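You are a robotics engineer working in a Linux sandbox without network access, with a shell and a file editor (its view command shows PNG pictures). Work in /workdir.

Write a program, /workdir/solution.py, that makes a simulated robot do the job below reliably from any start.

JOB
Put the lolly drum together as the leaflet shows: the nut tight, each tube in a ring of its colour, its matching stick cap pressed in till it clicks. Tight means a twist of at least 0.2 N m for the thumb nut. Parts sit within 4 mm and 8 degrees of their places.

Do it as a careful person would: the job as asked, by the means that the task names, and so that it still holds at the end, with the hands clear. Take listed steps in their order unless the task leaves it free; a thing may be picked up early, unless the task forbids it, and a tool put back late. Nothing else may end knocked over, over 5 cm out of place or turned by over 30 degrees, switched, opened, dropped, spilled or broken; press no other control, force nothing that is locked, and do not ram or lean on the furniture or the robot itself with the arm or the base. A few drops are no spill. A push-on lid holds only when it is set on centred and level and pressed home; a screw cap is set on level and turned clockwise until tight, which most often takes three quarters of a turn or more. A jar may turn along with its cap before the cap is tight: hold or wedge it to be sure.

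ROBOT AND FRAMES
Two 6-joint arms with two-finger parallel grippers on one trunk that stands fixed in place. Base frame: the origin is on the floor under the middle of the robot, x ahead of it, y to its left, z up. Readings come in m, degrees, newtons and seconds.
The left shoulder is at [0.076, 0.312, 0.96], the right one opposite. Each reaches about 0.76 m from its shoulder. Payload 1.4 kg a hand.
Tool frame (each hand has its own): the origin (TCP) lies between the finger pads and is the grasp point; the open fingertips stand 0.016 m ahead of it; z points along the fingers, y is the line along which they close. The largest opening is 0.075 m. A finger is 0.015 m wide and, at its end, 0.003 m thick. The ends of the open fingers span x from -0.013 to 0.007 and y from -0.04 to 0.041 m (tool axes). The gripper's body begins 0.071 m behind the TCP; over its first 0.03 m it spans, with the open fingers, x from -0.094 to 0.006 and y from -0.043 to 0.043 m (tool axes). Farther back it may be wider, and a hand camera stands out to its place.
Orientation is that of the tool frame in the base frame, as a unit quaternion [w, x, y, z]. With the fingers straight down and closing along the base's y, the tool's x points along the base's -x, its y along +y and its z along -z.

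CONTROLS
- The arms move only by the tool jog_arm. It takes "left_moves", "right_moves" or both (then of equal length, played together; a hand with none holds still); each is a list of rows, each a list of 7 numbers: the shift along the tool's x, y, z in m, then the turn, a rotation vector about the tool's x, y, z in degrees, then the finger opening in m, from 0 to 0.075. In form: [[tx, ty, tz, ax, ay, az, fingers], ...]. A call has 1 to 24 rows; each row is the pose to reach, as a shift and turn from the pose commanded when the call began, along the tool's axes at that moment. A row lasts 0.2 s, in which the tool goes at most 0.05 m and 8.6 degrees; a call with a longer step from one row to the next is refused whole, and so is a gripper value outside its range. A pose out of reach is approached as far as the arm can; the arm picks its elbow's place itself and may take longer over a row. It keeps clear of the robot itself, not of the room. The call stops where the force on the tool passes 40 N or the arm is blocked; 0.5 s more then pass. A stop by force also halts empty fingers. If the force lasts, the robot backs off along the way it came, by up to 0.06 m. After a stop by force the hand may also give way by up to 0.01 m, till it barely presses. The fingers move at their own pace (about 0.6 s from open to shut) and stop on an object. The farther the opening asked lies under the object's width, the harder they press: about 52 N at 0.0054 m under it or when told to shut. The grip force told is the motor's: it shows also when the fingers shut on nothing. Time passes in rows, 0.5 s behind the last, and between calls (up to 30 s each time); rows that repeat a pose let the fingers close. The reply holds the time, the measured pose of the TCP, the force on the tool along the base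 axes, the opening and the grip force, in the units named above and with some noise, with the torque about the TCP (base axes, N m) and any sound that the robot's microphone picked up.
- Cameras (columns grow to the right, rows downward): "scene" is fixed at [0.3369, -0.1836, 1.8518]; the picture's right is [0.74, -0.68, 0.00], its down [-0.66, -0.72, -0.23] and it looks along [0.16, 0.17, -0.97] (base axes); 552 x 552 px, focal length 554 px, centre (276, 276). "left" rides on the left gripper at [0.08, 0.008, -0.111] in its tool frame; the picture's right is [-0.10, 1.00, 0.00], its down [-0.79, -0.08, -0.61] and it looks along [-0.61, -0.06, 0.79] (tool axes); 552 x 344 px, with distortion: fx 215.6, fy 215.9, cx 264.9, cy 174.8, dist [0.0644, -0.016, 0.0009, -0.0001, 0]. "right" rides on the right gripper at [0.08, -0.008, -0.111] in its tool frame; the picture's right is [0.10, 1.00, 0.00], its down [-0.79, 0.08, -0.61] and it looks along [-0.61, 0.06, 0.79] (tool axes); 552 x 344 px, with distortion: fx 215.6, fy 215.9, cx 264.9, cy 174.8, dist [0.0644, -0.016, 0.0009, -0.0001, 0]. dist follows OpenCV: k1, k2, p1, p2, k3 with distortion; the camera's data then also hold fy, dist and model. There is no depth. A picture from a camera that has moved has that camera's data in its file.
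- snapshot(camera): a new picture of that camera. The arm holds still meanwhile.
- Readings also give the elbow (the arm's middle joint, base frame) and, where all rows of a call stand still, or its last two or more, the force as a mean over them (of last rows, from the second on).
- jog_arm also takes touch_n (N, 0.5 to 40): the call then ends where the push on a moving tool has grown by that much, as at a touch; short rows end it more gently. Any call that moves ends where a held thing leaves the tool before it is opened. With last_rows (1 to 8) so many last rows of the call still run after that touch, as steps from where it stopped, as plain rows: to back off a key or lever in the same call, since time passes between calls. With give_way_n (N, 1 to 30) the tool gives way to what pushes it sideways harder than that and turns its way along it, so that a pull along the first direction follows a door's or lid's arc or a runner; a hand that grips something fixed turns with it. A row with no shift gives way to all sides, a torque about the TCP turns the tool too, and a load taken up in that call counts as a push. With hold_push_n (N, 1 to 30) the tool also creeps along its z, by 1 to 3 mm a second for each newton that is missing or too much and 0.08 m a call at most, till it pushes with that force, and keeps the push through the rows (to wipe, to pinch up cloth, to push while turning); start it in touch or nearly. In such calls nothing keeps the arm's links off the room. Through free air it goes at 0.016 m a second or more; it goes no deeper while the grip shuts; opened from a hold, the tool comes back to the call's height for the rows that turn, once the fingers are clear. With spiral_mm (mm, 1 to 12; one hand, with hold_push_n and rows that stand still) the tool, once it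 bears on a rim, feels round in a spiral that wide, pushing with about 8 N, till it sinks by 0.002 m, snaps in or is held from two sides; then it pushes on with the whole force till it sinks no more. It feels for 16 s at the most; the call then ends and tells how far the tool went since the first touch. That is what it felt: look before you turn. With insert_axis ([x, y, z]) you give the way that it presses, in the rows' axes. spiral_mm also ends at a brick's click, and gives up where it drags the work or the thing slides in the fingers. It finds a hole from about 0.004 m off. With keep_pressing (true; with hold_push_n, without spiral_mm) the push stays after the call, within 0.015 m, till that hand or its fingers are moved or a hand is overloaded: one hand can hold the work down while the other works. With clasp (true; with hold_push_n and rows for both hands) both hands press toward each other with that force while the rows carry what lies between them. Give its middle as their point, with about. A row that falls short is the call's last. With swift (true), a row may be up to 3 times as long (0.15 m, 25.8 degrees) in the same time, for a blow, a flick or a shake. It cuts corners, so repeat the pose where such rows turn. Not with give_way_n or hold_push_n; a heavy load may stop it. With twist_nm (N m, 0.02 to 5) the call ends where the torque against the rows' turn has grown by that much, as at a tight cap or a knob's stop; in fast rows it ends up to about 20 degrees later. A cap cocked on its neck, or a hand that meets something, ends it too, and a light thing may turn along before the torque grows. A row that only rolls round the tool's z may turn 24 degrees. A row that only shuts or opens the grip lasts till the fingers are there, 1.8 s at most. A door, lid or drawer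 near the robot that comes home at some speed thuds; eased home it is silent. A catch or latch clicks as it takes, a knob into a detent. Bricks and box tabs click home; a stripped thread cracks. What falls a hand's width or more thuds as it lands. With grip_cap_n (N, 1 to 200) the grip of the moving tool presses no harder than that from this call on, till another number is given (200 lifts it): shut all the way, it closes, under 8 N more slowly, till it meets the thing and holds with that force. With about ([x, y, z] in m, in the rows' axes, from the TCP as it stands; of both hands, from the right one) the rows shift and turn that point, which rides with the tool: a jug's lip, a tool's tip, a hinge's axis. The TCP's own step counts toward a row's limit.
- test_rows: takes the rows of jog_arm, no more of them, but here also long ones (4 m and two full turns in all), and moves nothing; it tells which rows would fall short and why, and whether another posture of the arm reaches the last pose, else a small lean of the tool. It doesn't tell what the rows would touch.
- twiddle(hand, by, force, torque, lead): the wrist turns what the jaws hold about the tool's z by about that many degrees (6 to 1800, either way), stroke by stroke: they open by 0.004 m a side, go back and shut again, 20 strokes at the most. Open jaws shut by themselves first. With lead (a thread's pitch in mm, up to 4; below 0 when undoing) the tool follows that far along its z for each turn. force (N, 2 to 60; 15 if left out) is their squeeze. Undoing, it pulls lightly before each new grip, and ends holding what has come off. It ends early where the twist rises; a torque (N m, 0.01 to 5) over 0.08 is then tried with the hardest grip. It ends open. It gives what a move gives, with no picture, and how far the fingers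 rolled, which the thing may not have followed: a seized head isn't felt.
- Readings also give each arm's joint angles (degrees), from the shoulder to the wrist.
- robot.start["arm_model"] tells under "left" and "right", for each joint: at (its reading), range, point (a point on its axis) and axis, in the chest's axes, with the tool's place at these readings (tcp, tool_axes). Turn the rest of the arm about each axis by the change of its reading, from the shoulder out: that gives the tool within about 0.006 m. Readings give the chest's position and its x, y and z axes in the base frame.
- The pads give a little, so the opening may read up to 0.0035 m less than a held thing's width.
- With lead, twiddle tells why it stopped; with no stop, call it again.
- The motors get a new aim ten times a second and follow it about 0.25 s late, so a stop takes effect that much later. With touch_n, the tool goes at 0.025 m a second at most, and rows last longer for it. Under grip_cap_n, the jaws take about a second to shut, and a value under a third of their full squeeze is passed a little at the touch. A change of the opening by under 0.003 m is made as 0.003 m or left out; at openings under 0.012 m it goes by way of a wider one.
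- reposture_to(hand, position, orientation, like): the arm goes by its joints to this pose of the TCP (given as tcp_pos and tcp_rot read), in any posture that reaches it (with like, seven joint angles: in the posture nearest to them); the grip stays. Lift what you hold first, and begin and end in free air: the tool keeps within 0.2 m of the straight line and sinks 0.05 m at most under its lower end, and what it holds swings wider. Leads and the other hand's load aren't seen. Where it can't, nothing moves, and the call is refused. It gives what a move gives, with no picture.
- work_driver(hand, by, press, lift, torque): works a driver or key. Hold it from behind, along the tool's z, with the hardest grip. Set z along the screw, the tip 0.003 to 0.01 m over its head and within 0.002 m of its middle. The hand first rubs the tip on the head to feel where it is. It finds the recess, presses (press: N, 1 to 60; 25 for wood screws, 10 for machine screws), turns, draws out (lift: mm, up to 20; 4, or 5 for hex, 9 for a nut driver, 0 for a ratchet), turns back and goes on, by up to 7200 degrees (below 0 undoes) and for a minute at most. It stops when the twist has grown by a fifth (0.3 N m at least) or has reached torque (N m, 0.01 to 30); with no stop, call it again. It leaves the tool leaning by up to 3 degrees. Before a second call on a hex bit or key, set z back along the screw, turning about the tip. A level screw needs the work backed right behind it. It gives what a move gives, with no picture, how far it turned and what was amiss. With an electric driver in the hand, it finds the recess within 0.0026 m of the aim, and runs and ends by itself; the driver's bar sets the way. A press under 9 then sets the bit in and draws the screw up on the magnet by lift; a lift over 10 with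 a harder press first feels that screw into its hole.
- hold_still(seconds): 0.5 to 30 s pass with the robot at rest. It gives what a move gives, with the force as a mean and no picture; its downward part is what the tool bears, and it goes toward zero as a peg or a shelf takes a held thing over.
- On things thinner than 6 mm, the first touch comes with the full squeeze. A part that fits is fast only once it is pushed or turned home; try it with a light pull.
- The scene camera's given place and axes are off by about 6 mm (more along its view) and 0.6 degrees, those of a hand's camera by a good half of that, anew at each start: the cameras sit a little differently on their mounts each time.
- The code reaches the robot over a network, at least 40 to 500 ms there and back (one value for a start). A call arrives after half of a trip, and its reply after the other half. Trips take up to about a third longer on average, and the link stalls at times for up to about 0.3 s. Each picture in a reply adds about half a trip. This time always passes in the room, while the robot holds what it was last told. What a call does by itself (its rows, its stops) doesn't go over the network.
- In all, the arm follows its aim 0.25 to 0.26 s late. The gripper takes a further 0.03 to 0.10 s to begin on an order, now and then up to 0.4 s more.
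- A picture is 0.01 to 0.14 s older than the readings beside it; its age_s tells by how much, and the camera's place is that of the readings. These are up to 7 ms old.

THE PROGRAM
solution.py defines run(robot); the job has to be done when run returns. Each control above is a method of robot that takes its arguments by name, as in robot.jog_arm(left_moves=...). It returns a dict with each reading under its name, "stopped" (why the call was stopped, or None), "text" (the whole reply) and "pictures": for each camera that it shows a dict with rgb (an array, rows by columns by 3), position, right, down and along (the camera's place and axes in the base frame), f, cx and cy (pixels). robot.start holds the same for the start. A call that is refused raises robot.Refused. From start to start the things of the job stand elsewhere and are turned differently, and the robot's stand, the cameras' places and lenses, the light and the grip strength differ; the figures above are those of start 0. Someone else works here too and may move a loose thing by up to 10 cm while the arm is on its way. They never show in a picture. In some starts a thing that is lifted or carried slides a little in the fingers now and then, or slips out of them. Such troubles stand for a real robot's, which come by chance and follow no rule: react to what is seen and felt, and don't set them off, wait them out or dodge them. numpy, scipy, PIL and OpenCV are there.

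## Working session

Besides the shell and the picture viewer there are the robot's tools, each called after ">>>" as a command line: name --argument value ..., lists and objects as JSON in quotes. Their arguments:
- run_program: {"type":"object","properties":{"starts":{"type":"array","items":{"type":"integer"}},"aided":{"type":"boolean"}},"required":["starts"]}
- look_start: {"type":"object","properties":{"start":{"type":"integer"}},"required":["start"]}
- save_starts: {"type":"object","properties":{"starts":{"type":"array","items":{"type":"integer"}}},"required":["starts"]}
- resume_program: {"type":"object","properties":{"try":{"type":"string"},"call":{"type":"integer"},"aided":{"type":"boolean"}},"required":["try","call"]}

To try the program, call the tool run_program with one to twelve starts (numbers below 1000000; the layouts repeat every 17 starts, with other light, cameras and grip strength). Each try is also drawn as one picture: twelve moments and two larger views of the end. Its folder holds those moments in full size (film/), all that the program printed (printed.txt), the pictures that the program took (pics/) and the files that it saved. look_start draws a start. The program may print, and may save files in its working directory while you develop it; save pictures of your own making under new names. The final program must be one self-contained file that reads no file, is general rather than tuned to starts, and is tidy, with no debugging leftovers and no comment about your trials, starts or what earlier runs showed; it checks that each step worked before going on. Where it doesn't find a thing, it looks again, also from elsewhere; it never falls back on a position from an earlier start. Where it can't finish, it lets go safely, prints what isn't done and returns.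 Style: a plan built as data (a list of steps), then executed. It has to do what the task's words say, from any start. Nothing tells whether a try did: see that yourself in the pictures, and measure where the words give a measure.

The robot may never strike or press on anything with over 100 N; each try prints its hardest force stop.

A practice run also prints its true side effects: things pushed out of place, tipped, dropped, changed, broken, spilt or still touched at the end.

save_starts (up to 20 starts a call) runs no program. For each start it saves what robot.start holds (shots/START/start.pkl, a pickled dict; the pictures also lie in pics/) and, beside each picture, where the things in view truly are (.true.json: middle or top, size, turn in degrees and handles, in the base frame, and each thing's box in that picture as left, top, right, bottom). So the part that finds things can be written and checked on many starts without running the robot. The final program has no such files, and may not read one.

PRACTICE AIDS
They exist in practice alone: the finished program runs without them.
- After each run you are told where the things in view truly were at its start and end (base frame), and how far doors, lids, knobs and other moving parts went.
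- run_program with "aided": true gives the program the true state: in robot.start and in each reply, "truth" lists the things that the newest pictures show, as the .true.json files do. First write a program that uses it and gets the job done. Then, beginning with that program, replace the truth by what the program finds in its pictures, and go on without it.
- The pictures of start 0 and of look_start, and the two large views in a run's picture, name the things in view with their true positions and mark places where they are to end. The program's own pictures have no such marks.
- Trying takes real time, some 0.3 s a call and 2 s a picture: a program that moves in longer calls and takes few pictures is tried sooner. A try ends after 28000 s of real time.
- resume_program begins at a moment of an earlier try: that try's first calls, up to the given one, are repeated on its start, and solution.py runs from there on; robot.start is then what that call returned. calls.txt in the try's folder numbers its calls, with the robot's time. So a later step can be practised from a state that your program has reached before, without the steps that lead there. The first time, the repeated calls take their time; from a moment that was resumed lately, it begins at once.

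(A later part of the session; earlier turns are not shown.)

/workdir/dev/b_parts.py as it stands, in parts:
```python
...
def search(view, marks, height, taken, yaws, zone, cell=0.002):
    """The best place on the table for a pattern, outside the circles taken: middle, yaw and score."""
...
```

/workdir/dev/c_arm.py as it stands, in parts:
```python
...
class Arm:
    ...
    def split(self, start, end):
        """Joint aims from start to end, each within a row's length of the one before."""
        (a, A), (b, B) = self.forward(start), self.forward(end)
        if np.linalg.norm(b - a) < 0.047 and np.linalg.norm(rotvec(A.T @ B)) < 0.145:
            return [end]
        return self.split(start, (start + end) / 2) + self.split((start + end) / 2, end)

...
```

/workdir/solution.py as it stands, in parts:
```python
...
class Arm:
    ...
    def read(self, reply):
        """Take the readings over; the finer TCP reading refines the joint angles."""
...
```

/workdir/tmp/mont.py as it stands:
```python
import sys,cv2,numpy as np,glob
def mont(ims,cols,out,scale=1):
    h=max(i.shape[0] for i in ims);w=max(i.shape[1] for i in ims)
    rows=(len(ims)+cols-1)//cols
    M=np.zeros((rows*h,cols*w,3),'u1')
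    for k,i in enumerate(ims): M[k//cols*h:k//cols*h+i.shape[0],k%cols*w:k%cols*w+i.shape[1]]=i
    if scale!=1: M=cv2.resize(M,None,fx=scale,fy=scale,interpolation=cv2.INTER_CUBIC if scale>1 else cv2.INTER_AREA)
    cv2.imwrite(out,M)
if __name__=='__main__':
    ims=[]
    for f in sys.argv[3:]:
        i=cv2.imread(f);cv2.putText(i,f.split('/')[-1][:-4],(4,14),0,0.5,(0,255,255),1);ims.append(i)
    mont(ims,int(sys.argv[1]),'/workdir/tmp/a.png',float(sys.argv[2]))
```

```bash
cd /workdir; cmp solution.py old/final_044.py && echo same; for s in 236 242; do grep -n -B14 -A3 hold_still runs/045_start$s/calls.txt | awk '{printf "%s:%s ", $2,substr($4,1,4)}'; echo; done
```

```text
same
889.3:jog_ 890.5:jog_ 890.8:snap 892.8:jog_ 894.8:jog_ 896.8:jog_ 898.7:jog_ 900.7:jog_ 902.7:jog_ 904.7:jog_ 906.8:jog_ 908.0:jog_ 910.4:jog_ 912.2:jog_ 913.5:hold 918.9:jog_ 919.2:snap 924.9:jog_ : 979.5:jog_ 979.8:snap 981.3:jog_ 982.4:jog_ 982.8:snap 984.3:jog_ 984.6:snap 986.6:jog_ 988.8:jog_ 990.8:jog_ 991.9:jog_ 993.5:jog_ 995.3:jog_ 995.6:snap 997.1:hold 1002.8:jog_ 
745.9:jog_ 746.8:jog_ 746.9:snap 748.6:jog_ 750.3:jog_ 752.1:jog_ 753.8:jog_ 755.6:jog_ 757.3:jog_ 759.0:jog_ 760.7:jog_ 761.6:jog_ 762.6:jog_ 764.1:jog_ 765.2:hold 770.5:jog_ 771.5:jog_ 771.5:snap : 836.8:jog_ 836.8:snap 837.9:jog_ 837.9:snap 839.6:jog_ 841.4:jog_ 843.2:jog_ 844.9:jog_ 846.6:jog_ 848.4:jog_ 849.5:jog_ 850.5:jog_ 852.0:jog_ 852.1:snap 853.3:hold 858.6:jog_ 
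```

View /workdir/runs/045_start242/film.png

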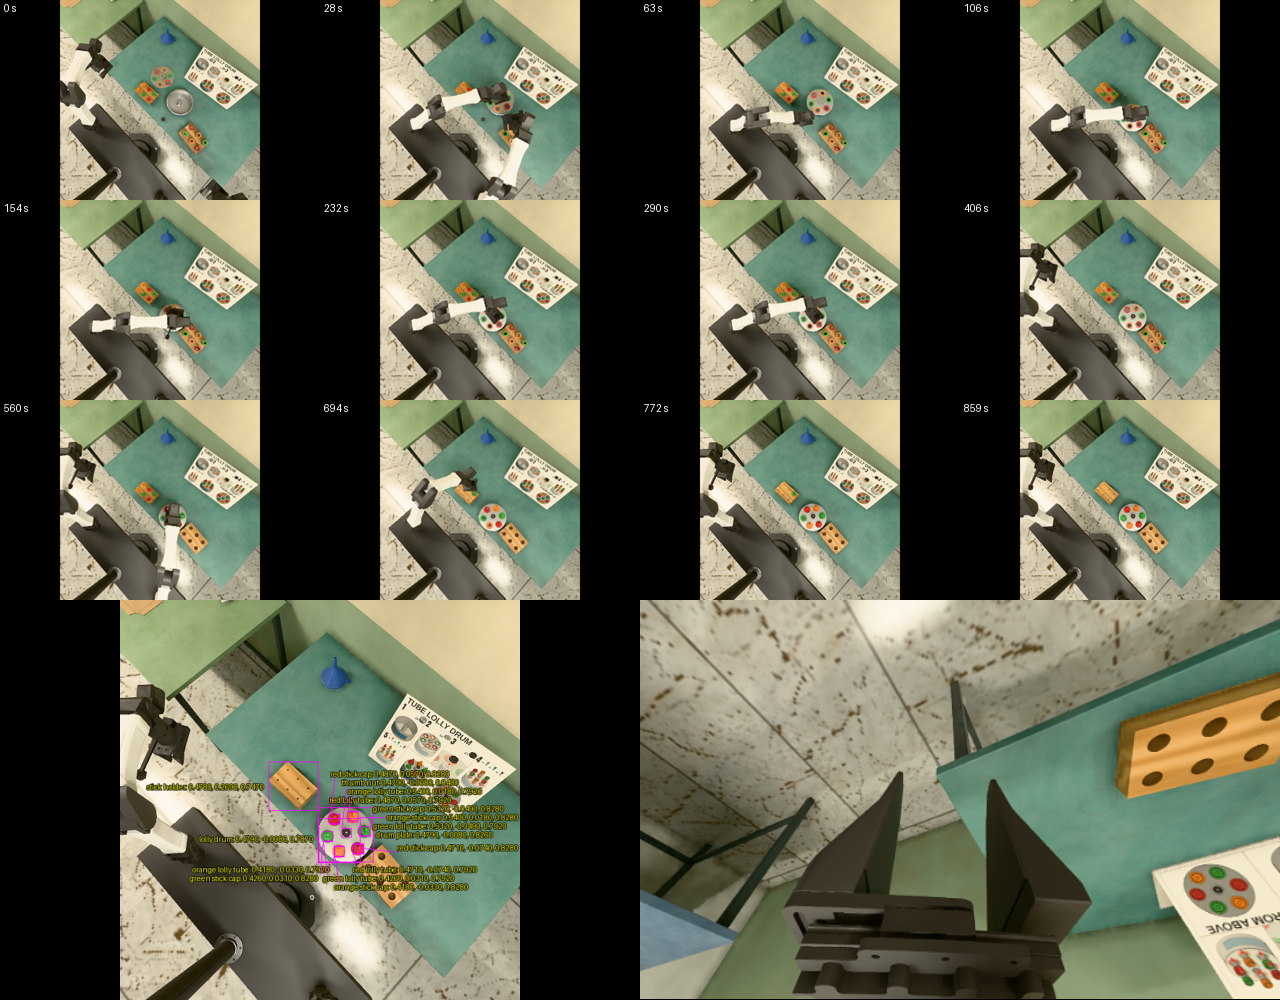

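```bash
cd /workdir && for s in 236 242; do python3 - <<EOF
import glob,re
L=[l.split() for l in open('/workdir/runs/045_start$s/calls.txt')]
snaps=[l for l in L if l[3].startswith('snap')]
h=[int(l[0]) for l in L if l[3].startswith('hold')][0]
P=sorted(p for p in glob.glob('/workdir/runs/045_start$s/pics/*.png') if not '/000_' in p)
P.sort(key=lambda p:int(re.search(r'(\d+)_\w+\.png',p)[1]))
k=len([l for l in snaps if int(l[0])<h])
print(len(P),len(snaps),*P[k-2:k+5])
EOF
done
```

```text
136 136 /workdir/runs/045_start236/pics/552_left.png /workdir/runs/045_start236/pics/559_left.png /workdir/runs/045_start236/pics/574_scene.png /workdir/runs/045_start236/pics/576_left.png /workdir/runs/045_start236/pics/578_left.png /workdir/runs/045_start236/pics/584_left.png /workdir/runs/045_start236/pics/588_left.png
135 135 /workdir/runs/045_start242/pics/543_left.png /workdir/runs/045_start242/pics/546_left.png /workdir/runs/045_start242/pics/562_scene.png /workdir/runs/045_start242/pics/565_left.png /workdir/runs/045_start242/pics/567_left.png /workdir/runs/045_start242/pics/575_left.png /workdir/runs/045_start242/pics/579_left.png
```

```bash
cd /workdir && python3 tmp/mont.py 3 0.9 runs/045_start236/pics/{559,576,578}_left.png runs/045_start242/pics/{546,565,567}_left.png; grep -h "pressed" runs/03[0-9]_*/log.txt runs/029_*/log.txt 2>/dev/null | awk '{print $4}' | sort -n | uniq -c; grep -H "not clicked" runs/*/printed.txt | cut -c1-140
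```

```text
      6 10
      5 14
      5 18
      3 22
      1 26
runs/045_start236/printed.txt:Trying to press stick cap 5 into a tube of its colour: the cap has not clicked.
runs/045_start242/printed.txt:Trying to press stick cap 5 into a tube of its colour: the cap has not clicked.
```

View /workdir/tmp/a.png

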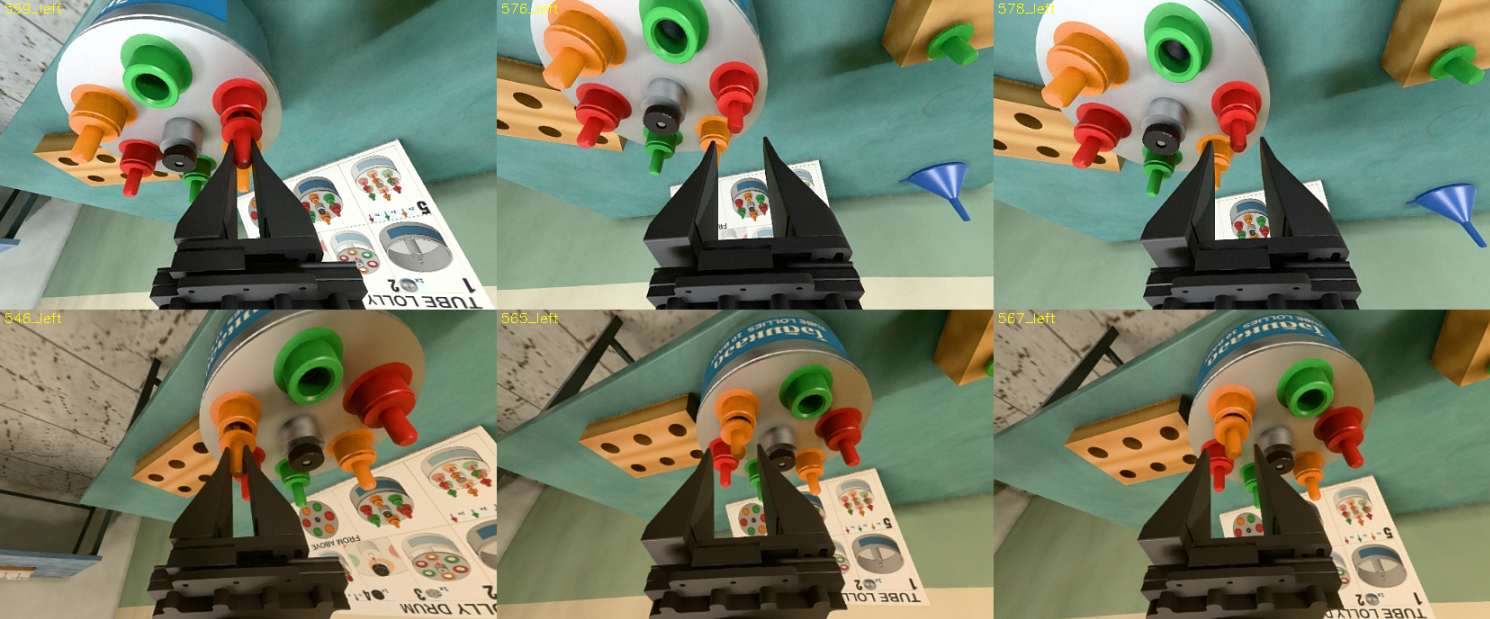

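```bash
cd /workdir && sed -n 1,16p solution.py; grep -nE "^\s*#|  # " solution.py | grep -v -- "-----" | cut -c1-170; echo; grep -nE "open\(|pickle|import |truth|print\(|sleep" solution.py; awk 'length>135{print FILENAME": "FNR": "length}' solution.py; python3 -m pyflakes solution.py 2>&1 | head; tail -42 solution.py; python3 - <<'EOF'
import re
s=open('/workdir/solution.py').read()
print('triple blank:',len(re.findall(r'\n\n\n\n',s)),' trailing ws:',len(re.findall(r' +\n',s)))
EOF
```

```text
"""Put the lolly drum together: plate on the post, nut tight, tubes in their rings, stick caps clicked in.

Things are found from above in the scene camera's picture, then measured closely by fitting their outlines in the hand
cameras' pictures. The arms' readings are only roughly true, so each part is lined up with its seat in one picture.
PLAN, at the end of the file, lists the steps.
"""
from contextlib import suppress
from copy import copy

import cv2
import numpy as np
from scipy.spatial.transform import Rotation

UP = np.array([0.0, 0.0, 1.0])


396:# Things are found from above by circles (paint, middle, radius, weight) at one height.
444:            # Seen askew and half behind the drum, the rings match less well than those of a plate that lies flat.
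459:# A thing that seems to lean by more than this (degrees) truly does: the tool's own lean is less.
462:# The rim of a finger as its camera sees it, round the tip (tool x, outward from the opening, tool z).
468:# Balls (tool x, y, z and radius) that enclose the camera, the gripper's body and the roots of the fingers.
508:    # Kinematics.
550:    # Readings.
585:    # The hand's camera.
636:    # Motion.
774:# How far from its arm's base the plate can be taken, and the shift from which a thing is approached anew.
777:# On its way down the plate meets the stud's tip, then the mouth of its own bore meets it, then the key.
778:# For each: the plate's height over its seat there, the height to aim for past it, and how well it has to be centred.
781:# Where a part is set down anew after it has caught, in units of the step.
784:# The two kinds of part that stand in racks.
809:    # What stands where.
865:    # Looking.
905:                    # Nothing shows behind a thing that is found already.
937:                # One or two parts are easily mistaken from afar, and do not show how their rack is turned.
999:            # The nut may hardly show between the dark fingers; it is then taken to sit as it was gripped.
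1032:    # Handling.
1101:            # The part rests on a rim, so its height is known, and with that its distance from the camera.
1106:    # The plate.
1187:    # The nut.
1317:    # Tubes and caps.
1416:    # Mishaps.
1502:# A step is tried once for each of these angles (degrees), by which the hands come from another side.

7:from contextlib import suppress
8:from copy import copy
10:import cv2
11:import numpy as np
12:from scipy.spatial.transform import Rotation
1516:                print(f'Trying to {title}: {trouble}.')
1519:            print('Not done: ' + '; '.join(title for title, *_ in PLAN[number:]) + '.')
1522:    print('The lolly drum is put together.')
solution.py: 989: 138
solution.py: 1018: 136
solution.py: 1156: 144
solution.py: 1268: 136
solution.py: 1327: 141
solution.py: 1398: 137
solution.py: 1437: 136
python3.13: No module named pyflakes
                if arm.load is not None:
                    p, R = arm.source
                    arm.travel(p + 0.06 * UP, R, CLEAR)
                    arm.settle(p + 0.06 * UP)
                    arm.move(p, R, pace=0.008, free=False)
                    self.let_go(arm, min(arm.opening + 0.02, WIDEST))
            with suppress(Trouble, self.robot.Refused):
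                self.park(arm)


# ---------------------------------------------------------------- the plan

PLAN = [('find the things on the table', Job.survey),
        ('put the plate on the post', Job.fit_plate),
        ('pick up the nut', Job.take_nut),
        ('draw the drum within reach of both hands', Job.pull_drum),
        ('set the nut on the stud', Job.start_nut),
        ('tighten the nut', Job.tighten_nut),
        *[(f'put tube {count} in a ring of its colour', Job.set_tube, count) for count in range(1, 7)],
        *[(f'press stick cap {count} into a tube of its colour', Job.set_cap, count) for count in range(1, 7)]]

# A step is tried once for each of these angles (degrees), by which the hands come from another side.
ATTEMPTS = (0.0, 20.0, -20.0, 35.0, -35.0)


def run(robot):
    job = Job(robot)
    for number, (title, step, *details) in enumerate(PLAN):
        for job.aside in ATTEMPTS:
            try:
                if job.aside:
                    job.recover()
                step(job, *details)
                break
            except (Trouble, robot.Refused, ValueError) as trouble:
                print(f'Trying to {title}: {trouble}.')
        else:
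            job.finish()
            print('Not done: ' + '; '.join(title for title, *_ in PLAN[number:]) + '.')
            return
    job.finish()
    print('The lolly drum is put together.')
triple blank: 0  trailing ws: 0
```

>>> run_program --starts '[248,249,250,251,252]'

```text
start 248: the program ran to its end; ended at 788 s after 501 calls; force stops 0; side effects: none; picture: runs/046_start248/film.png
truly, at the start (base frame, m): lolly drum middle [0.57, 0.054, 0.787], turned -92.0 degrees; drum plate middle [0.654, 0.295, 0.734], turned -83.0 degrees; red lolly tube middle [0.589, -0.159, 0.774], turned -87.0 degrees; green lolly tube middle [0.525, -0.163, 0.774], turned -87.0 degrees; orange lolly tube middle [0.592, -0.223, 0.774], turned -87.0 degrees; red lolly tube middle [0.532, -0.29, 0.774], turned -87.0 degrees; green lolly tube middle [0.596, -0.287, 0.774], turned -87.0 degrees; orange lolly tube middle [0.528, -0.227, 0.774], turned -87.0 degrees; thumb nut middle [0.435, -0.006, 0.728], turned -63.0 degrees; red stick cap middle [0.441, 0.21, 0.771], turned -94.0 degrees; green stick cap middle [0.497, 0.207, 0.771], turned -94.0 degrees; orange stick cap middle [0.448, 0.318, 0.771], turned -94.0 degrees; red stick cap middle [0.501, 0.261, 0.771], turned -94.0 degrees; green stick cap middle [0.445, 0.264, 0.771], turned -94.0 degrees; orange stick cap middle [0.504, 0.315, 0.771], turned -94.0 degrees; stick holder middle [0.473, 0.263, 0.747], turned -94.0 degrees
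truly, at the end (base frame, m): lolly drum middle [0.476, 0.0, 0.787], turned -92.0 degrees; drum plate middle [0.475, 0.0, 0.826], turned -92.0 degrees; red lolly tube middle [0.473, -0.066, 0.792], turned -79.0 degrees; green lolly tube middle [0.532, -0.036, 0.792], turned -91.0 degrees; orange lolly tube middle [0.417, -0.032, 0.792], turned -55.0 degrees; red lolly tube middle [0.477, 0.066, 0.792], turned -43.0 degrees; green lolly tube middle [0.418, 0.035, 0.792], turned -30.0 degrees; orange lolly tube middle [0.534, 0.031, 0.792], turned -100.0 degrees; thumb nut middle [0.476, 0.0, 0.848], turned -147.0 degrees; red stick cap middle [0.473, -0.066, 0.828], turned -121.0 degrees; green stick cap middle [0.418, 0.035, 0.828], turned -116.0 degrees; orange stick cap middle [0.534, 0.031, 0.828], turned -129.0 degrees; red stick cap middle [0.477, 0.066, 0.828], turned -97.0 degrees; green stick cap middle [0.532, -0.036, 0.828], turned -104.0 degrees; orange stick cap middle [0.417, -0.032, 0.828], turned -109.0 degrees; stick holder middle [0.473, 0.263, 0.747], turned -94.0 degrees
The lolly drum is put together.

start 249: the program ran to its end; ended at 810 s after 533 calls; force stops 0; side effects: none; picture: runs/046_start249/film.png
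truly, at the start (base frame, m): lolly drum middle [0.599, 0.051, 0.787], turned -85.0 degrees; drum plate middle [0.671, 0.319, 0.734], turned -98.0 degrees; red lolly tube middle [0.559, -0.161, 0.774], turned -76.0 degrees; green lolly tube middle [0.497, -0.177, 0.774], turned -76.0 degrees; orange lolly tube middle [0.575, -0.223, 0.774], turned -76.0 degrees; red lolly tube middle [0.529, -0.301, 0.774], turned -76.0 degrees; green lolly tube middle [0.591, -0.285, 0.774], turned -76.0 degrees; orange lolly tube middle [0.513, -0.239, 0.774], turned -76.0 degrees; thumb nut middle [0.434, 0.046, 0.728], turned -113.0 degrees; red stick cap middle [0.42, 0.21, 0.771], turned -91.0 degrees; green stick cap middle [0.476, 0.209, 0.771], turned -91.0 degrees; orange stick cap middle [0.423, 0.318, 0.771], turned -91.0 degrees; red stick cap middle [0.477, 0.263, 0.771], turned -91.0 degrees; green stick cap middle [0.421, 0.264, 0.771], turned -91.0 degrees; orange stick cap middle [0.479, 0.317, 0.771], turned -91.0 degrees; stick holder middle [0.449, 0.264, 0.747], turned -91.0 degrees
truly, at the end (base frame, m): lolly drum middle [0.474, -0.007, 0.787], turned -85.0 degrees; drum plate middle [0.474, -0.008, 0.826], turned -84.0 degrees; red lolly tube middle [0.481, -0.074, 0.792], turned -84.0 degrees; green lolly tube middle [0.534, -0.035, 0.792], turned -62.0 degrees; orange lolly tube middle [0.42, -0.046, 0.792], turned -49.0 degrees; red lolly tube middle [0.466, 0.057, 0.792], turned -34.0 degrees; green lolly tube middle [0.413, 0.018, 0.792], turned -20.0 degrees; orange lolly tube middle [0.528, 0.031, 0.792], turned -10.0 degrees; thumb nut middle [0.474, -0.007, 0.848], turned -133.0 degrees; red stick cap middle [0.481, -0.074, 0.828], turned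 -119.0 degrees; green stick cap middle [0.413, 0.018, 0.828], turned -117.0 degrees; orange stick cap middle [0.528, 0.031, 0.828], turned -124.0 degrees; red stick cap middle [0.466, 0.057, 0.828], turned -85.0 degrees; green stick cap middle [0.534, -0.035, 0.828], turned -119.0 degrees; orange stick cap middle [0.42, -0.046, 0.828], turned -97.0 degrees; stick holder middle [0.449, 0.263, 0.747], turned -91.0 degrees
The lolly drum is put together.

start 250: the program ran to its end; ended at 938 s after 553 calls; force stops 0; side effects: none; picture: runs/046_start250/film.png
truly, at the start (base frame, m): lolly drum middle [0.61, 0.057, 0.787], turned -84.0 degrees; drum plate middle [0.66, 0.314, 0.734], turned -102.0 degrees; red lolly tube middle [0.511, -0.136, 0.774], turned -66.0 degrees; green lolly tube middle [0.452, -0.162, 0.774], turned -66.0 degrees; orange lolly tube middle [0.537, -0.194, 0.774], turned -66.0 degrees; red lolly tube middle [0.504, -0.278, 0.774], turned -66.0 degrees; green lolly tube middle [0.563, -0.252, 0.774], turned -66.0 degrees; orange lolly tube middle [0.478, -0.22, 0.774], turned -66.0 degrees; thumb nut middle [0.469, 0.002, 0.728], turned -93.0 degrees; red stick cap middle [0.446, 0.222, 0.771], turned -83.0 degrees; green stick cap middle [0.502, 0.229, 0.771], turned -83.0 degrees; orange stick cap middle [0.433, 0.329, 0.771], turned -83.0 degrees; red stick cap middle [0.495, 0.282, 0.771], turned -83.0 degrees; green stick cap middle [0.439, 0.275, 0.771], turned -83.0 degrees; orange stick cap middle [0.488, 0.336, 0.771], turned -83.0 degrees; stick holder middle [0.467, 0.279, 0.747], turned -83.0 degrees
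truly, at the end (base frame, m): lolly drum middle [0.484, 0.017, 0.787], turned -79.0 degrees; drum plate middle [0.484, 0.017, 0.826], turned -80.0 degrees; red lolly tube middle [0.497, -0.048, 0.792], turned -76.0 degrees; green lolly tube middle [0.547, -0.004, 0.792], turned -85.0 degrees; orange lolly tube middle [0.434, -0.026, 0.792], turned -36.0 degrees; red lolly tube middle [0.473, 0.083, 0.792], turned -13.0 degrees; green lolly tube middle [0.423, 0.039, 0.792], turned -21.0 degrees; orange lolly tube middle [0.536, 0.059, 0.792], turned 1.0 degrees; thumb nut middle [0.484, 0.017, 0.848], turned -163.0 degrees; red stick cap middle [0.497, -0.048, 0.828], turned -108.0 degrees; green stick cap middle [0.423, 0.039, 0.828], turned -109.0 degrees; orange stick cap middle [0.536, 0.059, 0.828], turned -114.0 degrees; red stick cap middle [0.473, 0.083, 0.828], turned -106.0 degrees; green stick cap middle [0.547, -0.004, 0.828], turned -117.0 degrees; orange stick cap middle [0.434, -0.026, 0.828], turned -127.0 degrees; stick holder middle [0.467, 0.279, 0.747], turned -83.0 degrees
The lolly drum is put together.

start 251: the program ran to its end; ended at 801 s after 510 calls; force stops 0; side effects: none; picture: runs/046_start251/film.png
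truly, at the start (base frame, m): lolly drum middle [0.594, 0.057, 0.787], turned -90.0 degrees; drum plate middle [0.669, 0.297, 0.734], turned -95.0 degrees; red lolly tube middle [0.527, -0.165, 0.774], turned -104.0 degrees; green lolly tube middle [0.465, -0.149, 0.774], turned -104.0 degrees; orange lolly tube middle [0.511, -0.227, 0.774], turned -104.0 degrees; red lolly tube middle [0.433, -0.273, 0.774], turned -104.0 degrees; green lolly tube middle [0.495, -0.289, 0.774], turned -104.0 degrees; orange lolly tube middle [0.449, -0.211, 0.774], turned -104.0 degrees; thumb nut middle [0.443, -0.041, 0.728], turned -95.0 degrees; red stick cap middle [0.448, 0.249, 0.771], turned -94.0 degrees; green stick cap middle [0.504, 0.245, 0.771], turned -94.0 degrees; orange stick cap middle [0.456, 0.357, 0.771], turned -94.0 degrees; red stick cap middle [0.508, 0.299, 0.771], turned -94.0 degrees; green stick cap middle [0.452, 0.303, 0.771], turned -94.0 degrees; orange stick cap middle [0.512, 0.353, 0.771], turned -94.0 degrees; stick holder middle [0.48, 0.301, 0.747], turned -94.0 degrees
truly, at the end (base frame, m): lolly drum middle [0.473, 0.022, 0.787], turned -90.0 degrees; drum plate middle [0.473, 0.022, 0.826], turned -90.0 degrees; red lolly tube middle [0.473, -0.044, 0.792], turned -96.0 degrees; green lolly tube middle [0.531, -0.011, 0.792], turned -100.0 degrees; orange lolly tube middle [0.416, -0.011, 0.792], turned -71.0 degrees; red lolly tube middle [0.473, 0.087, 0.792], turned -65.0 degrees; green lolly tube middle [0.415, 0.055, 0.792], turned -76.0 degrees; orange lolly tube middle [0.531, 0.055, 0.792], turned -98.0 degrees; thumb nut middle [0.473, 0.022, 0.848], turned -111.0 degrees; red stick cap middle [0.473, -0.044, 0.828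], turned -127.0 degrees; green stick cap middle [0.415, 0.055, 0.828], turned -123.0 degrees; orange stick cap middle [0.531, 0.055, 0.828], turned -133.0 degrees; red stick cap middle [0.473, 0.087, 0.828], turned -165.0 degrees; green stick cap middle [0.531, -0.011, 0.828], turned -123.0 degrees; orange stick cap middle [0.416, -0.011, 0.828], turned -172.0 degrees; stick holder middle [0.48, 0.301, 0.747], turned -94.0 degrees
The lolly drum is put together.

start 252: the program ran to its end; ended at 867 s after 520 calls; force stops 0; side effects: none; picture: runs/046_start252/film.png
truly, at the start (base frame, m): lolly drum middle [0.602, 0.047, 0.787], turned -79.0 degrees; drum plate middle [0.656, 0.281, 0.734], turned -92.0 degrees; red lolly tube middle [0.535, -0.121, 0.774], turned -94.0 degrees; green lolly tube middle [0.471, -0.117, 0.774], turned -94.0 degrees; orange lolly tube middle [0.531, -0.185, 0.774], turned -94.0 degrees; red lolly tube middle [0.463, -0.245, 0.774], turned -94.0 degrees; green lolly tube middle [0.527, -0.249, 0.774], turned -94.0 degrees; orange lolly tube middle [0.467, -0.181, 0.774], turned -94.0 degrees; thumb nut middle [0.429, -0.029, 0.728], turned -85.0 degrees; red stick cap middle [0.441, 0.247, 0.771], turned -99.0 degrees; green stick cap middle [0.496, 0.239, 0.771], turned -99.0 degrees; orange stick cap middle [0.457, 0.354, 0.771], turned -99.0 degrees; red stick cap middle [0.504, 0.292, 0.771], turned -99.0 degrees; green stick cap middle [0.449, 0.301, 0.771], turned -99.0 degrees; orange stick cap middle [0.512, 0.346, 0.771], turned -99.0 degrees; stick holder middle [0.476, 0.297, 0.747], turned -99.0 degrees
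truly, at the end (base frame, m): lolly drum middle [0.484, 0.047, 0.787], turned -78.0 degrees; drum plate middle [0.484, 0.047, 0.826], turned -80.0 degrees; red lolly tube middle [0.497, -0.017, 0.792], turned -96.0 degrees; green lolly tube middle [0.547, 0.025, 0.792], turned -83.0 degrees; orange lolly tube middle [0.435, 0.005, 0.792], turned -66.0 degrees; red lolly tube middle [0.472, 0.113, 0.792], turned -60.0 degrees; green lolly tube middle [0.423, 0.07, 0.792], turned -76.0 degrees; orange lolly tube middle [0.536, 0.089, 0.792], turned -102.0 degrees; thumb nut middle [0.484, 0.047, 0.848], turned -78.0 degrees; red stick cap middle [0.497, -0.017, 0.828], turned -127.0 degrees; green stick cap middle [0.423, 0.07, 0.828], turned -109.0 degrees; orange stick cap middle [0.536, 0.089, 0.828], turned -131.0 degrees; red stick cap middle [0.472, 0.113, 0.828], turned -162.0 degrees; green stick cap middle [0.547, 0.025, 0.828], turned 179.0 degrees; orange stick cap middle [0.435, 0.005, 0.828], turned -175.0 degrees; stick holder middle [0.476, 0.297, 0.747], turned -98.0 degrees
The lolly drum is put together.
```

```bash
cd /workdir; cmp solution.py old/final_044.py && cmp solution.py runs/046_start252/solution.py && echo "final in place"; cat runs/04[456]_*/printed.txt | sort | uniq -c
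```

```text
final in place
     20 The lolly drum is put together.
      2 Trying to press stick cap 5 into a tube of its colour: the cap has not clicked.
      1 Trying to put the plate on the post: a part has slipped out of the left hand.
```

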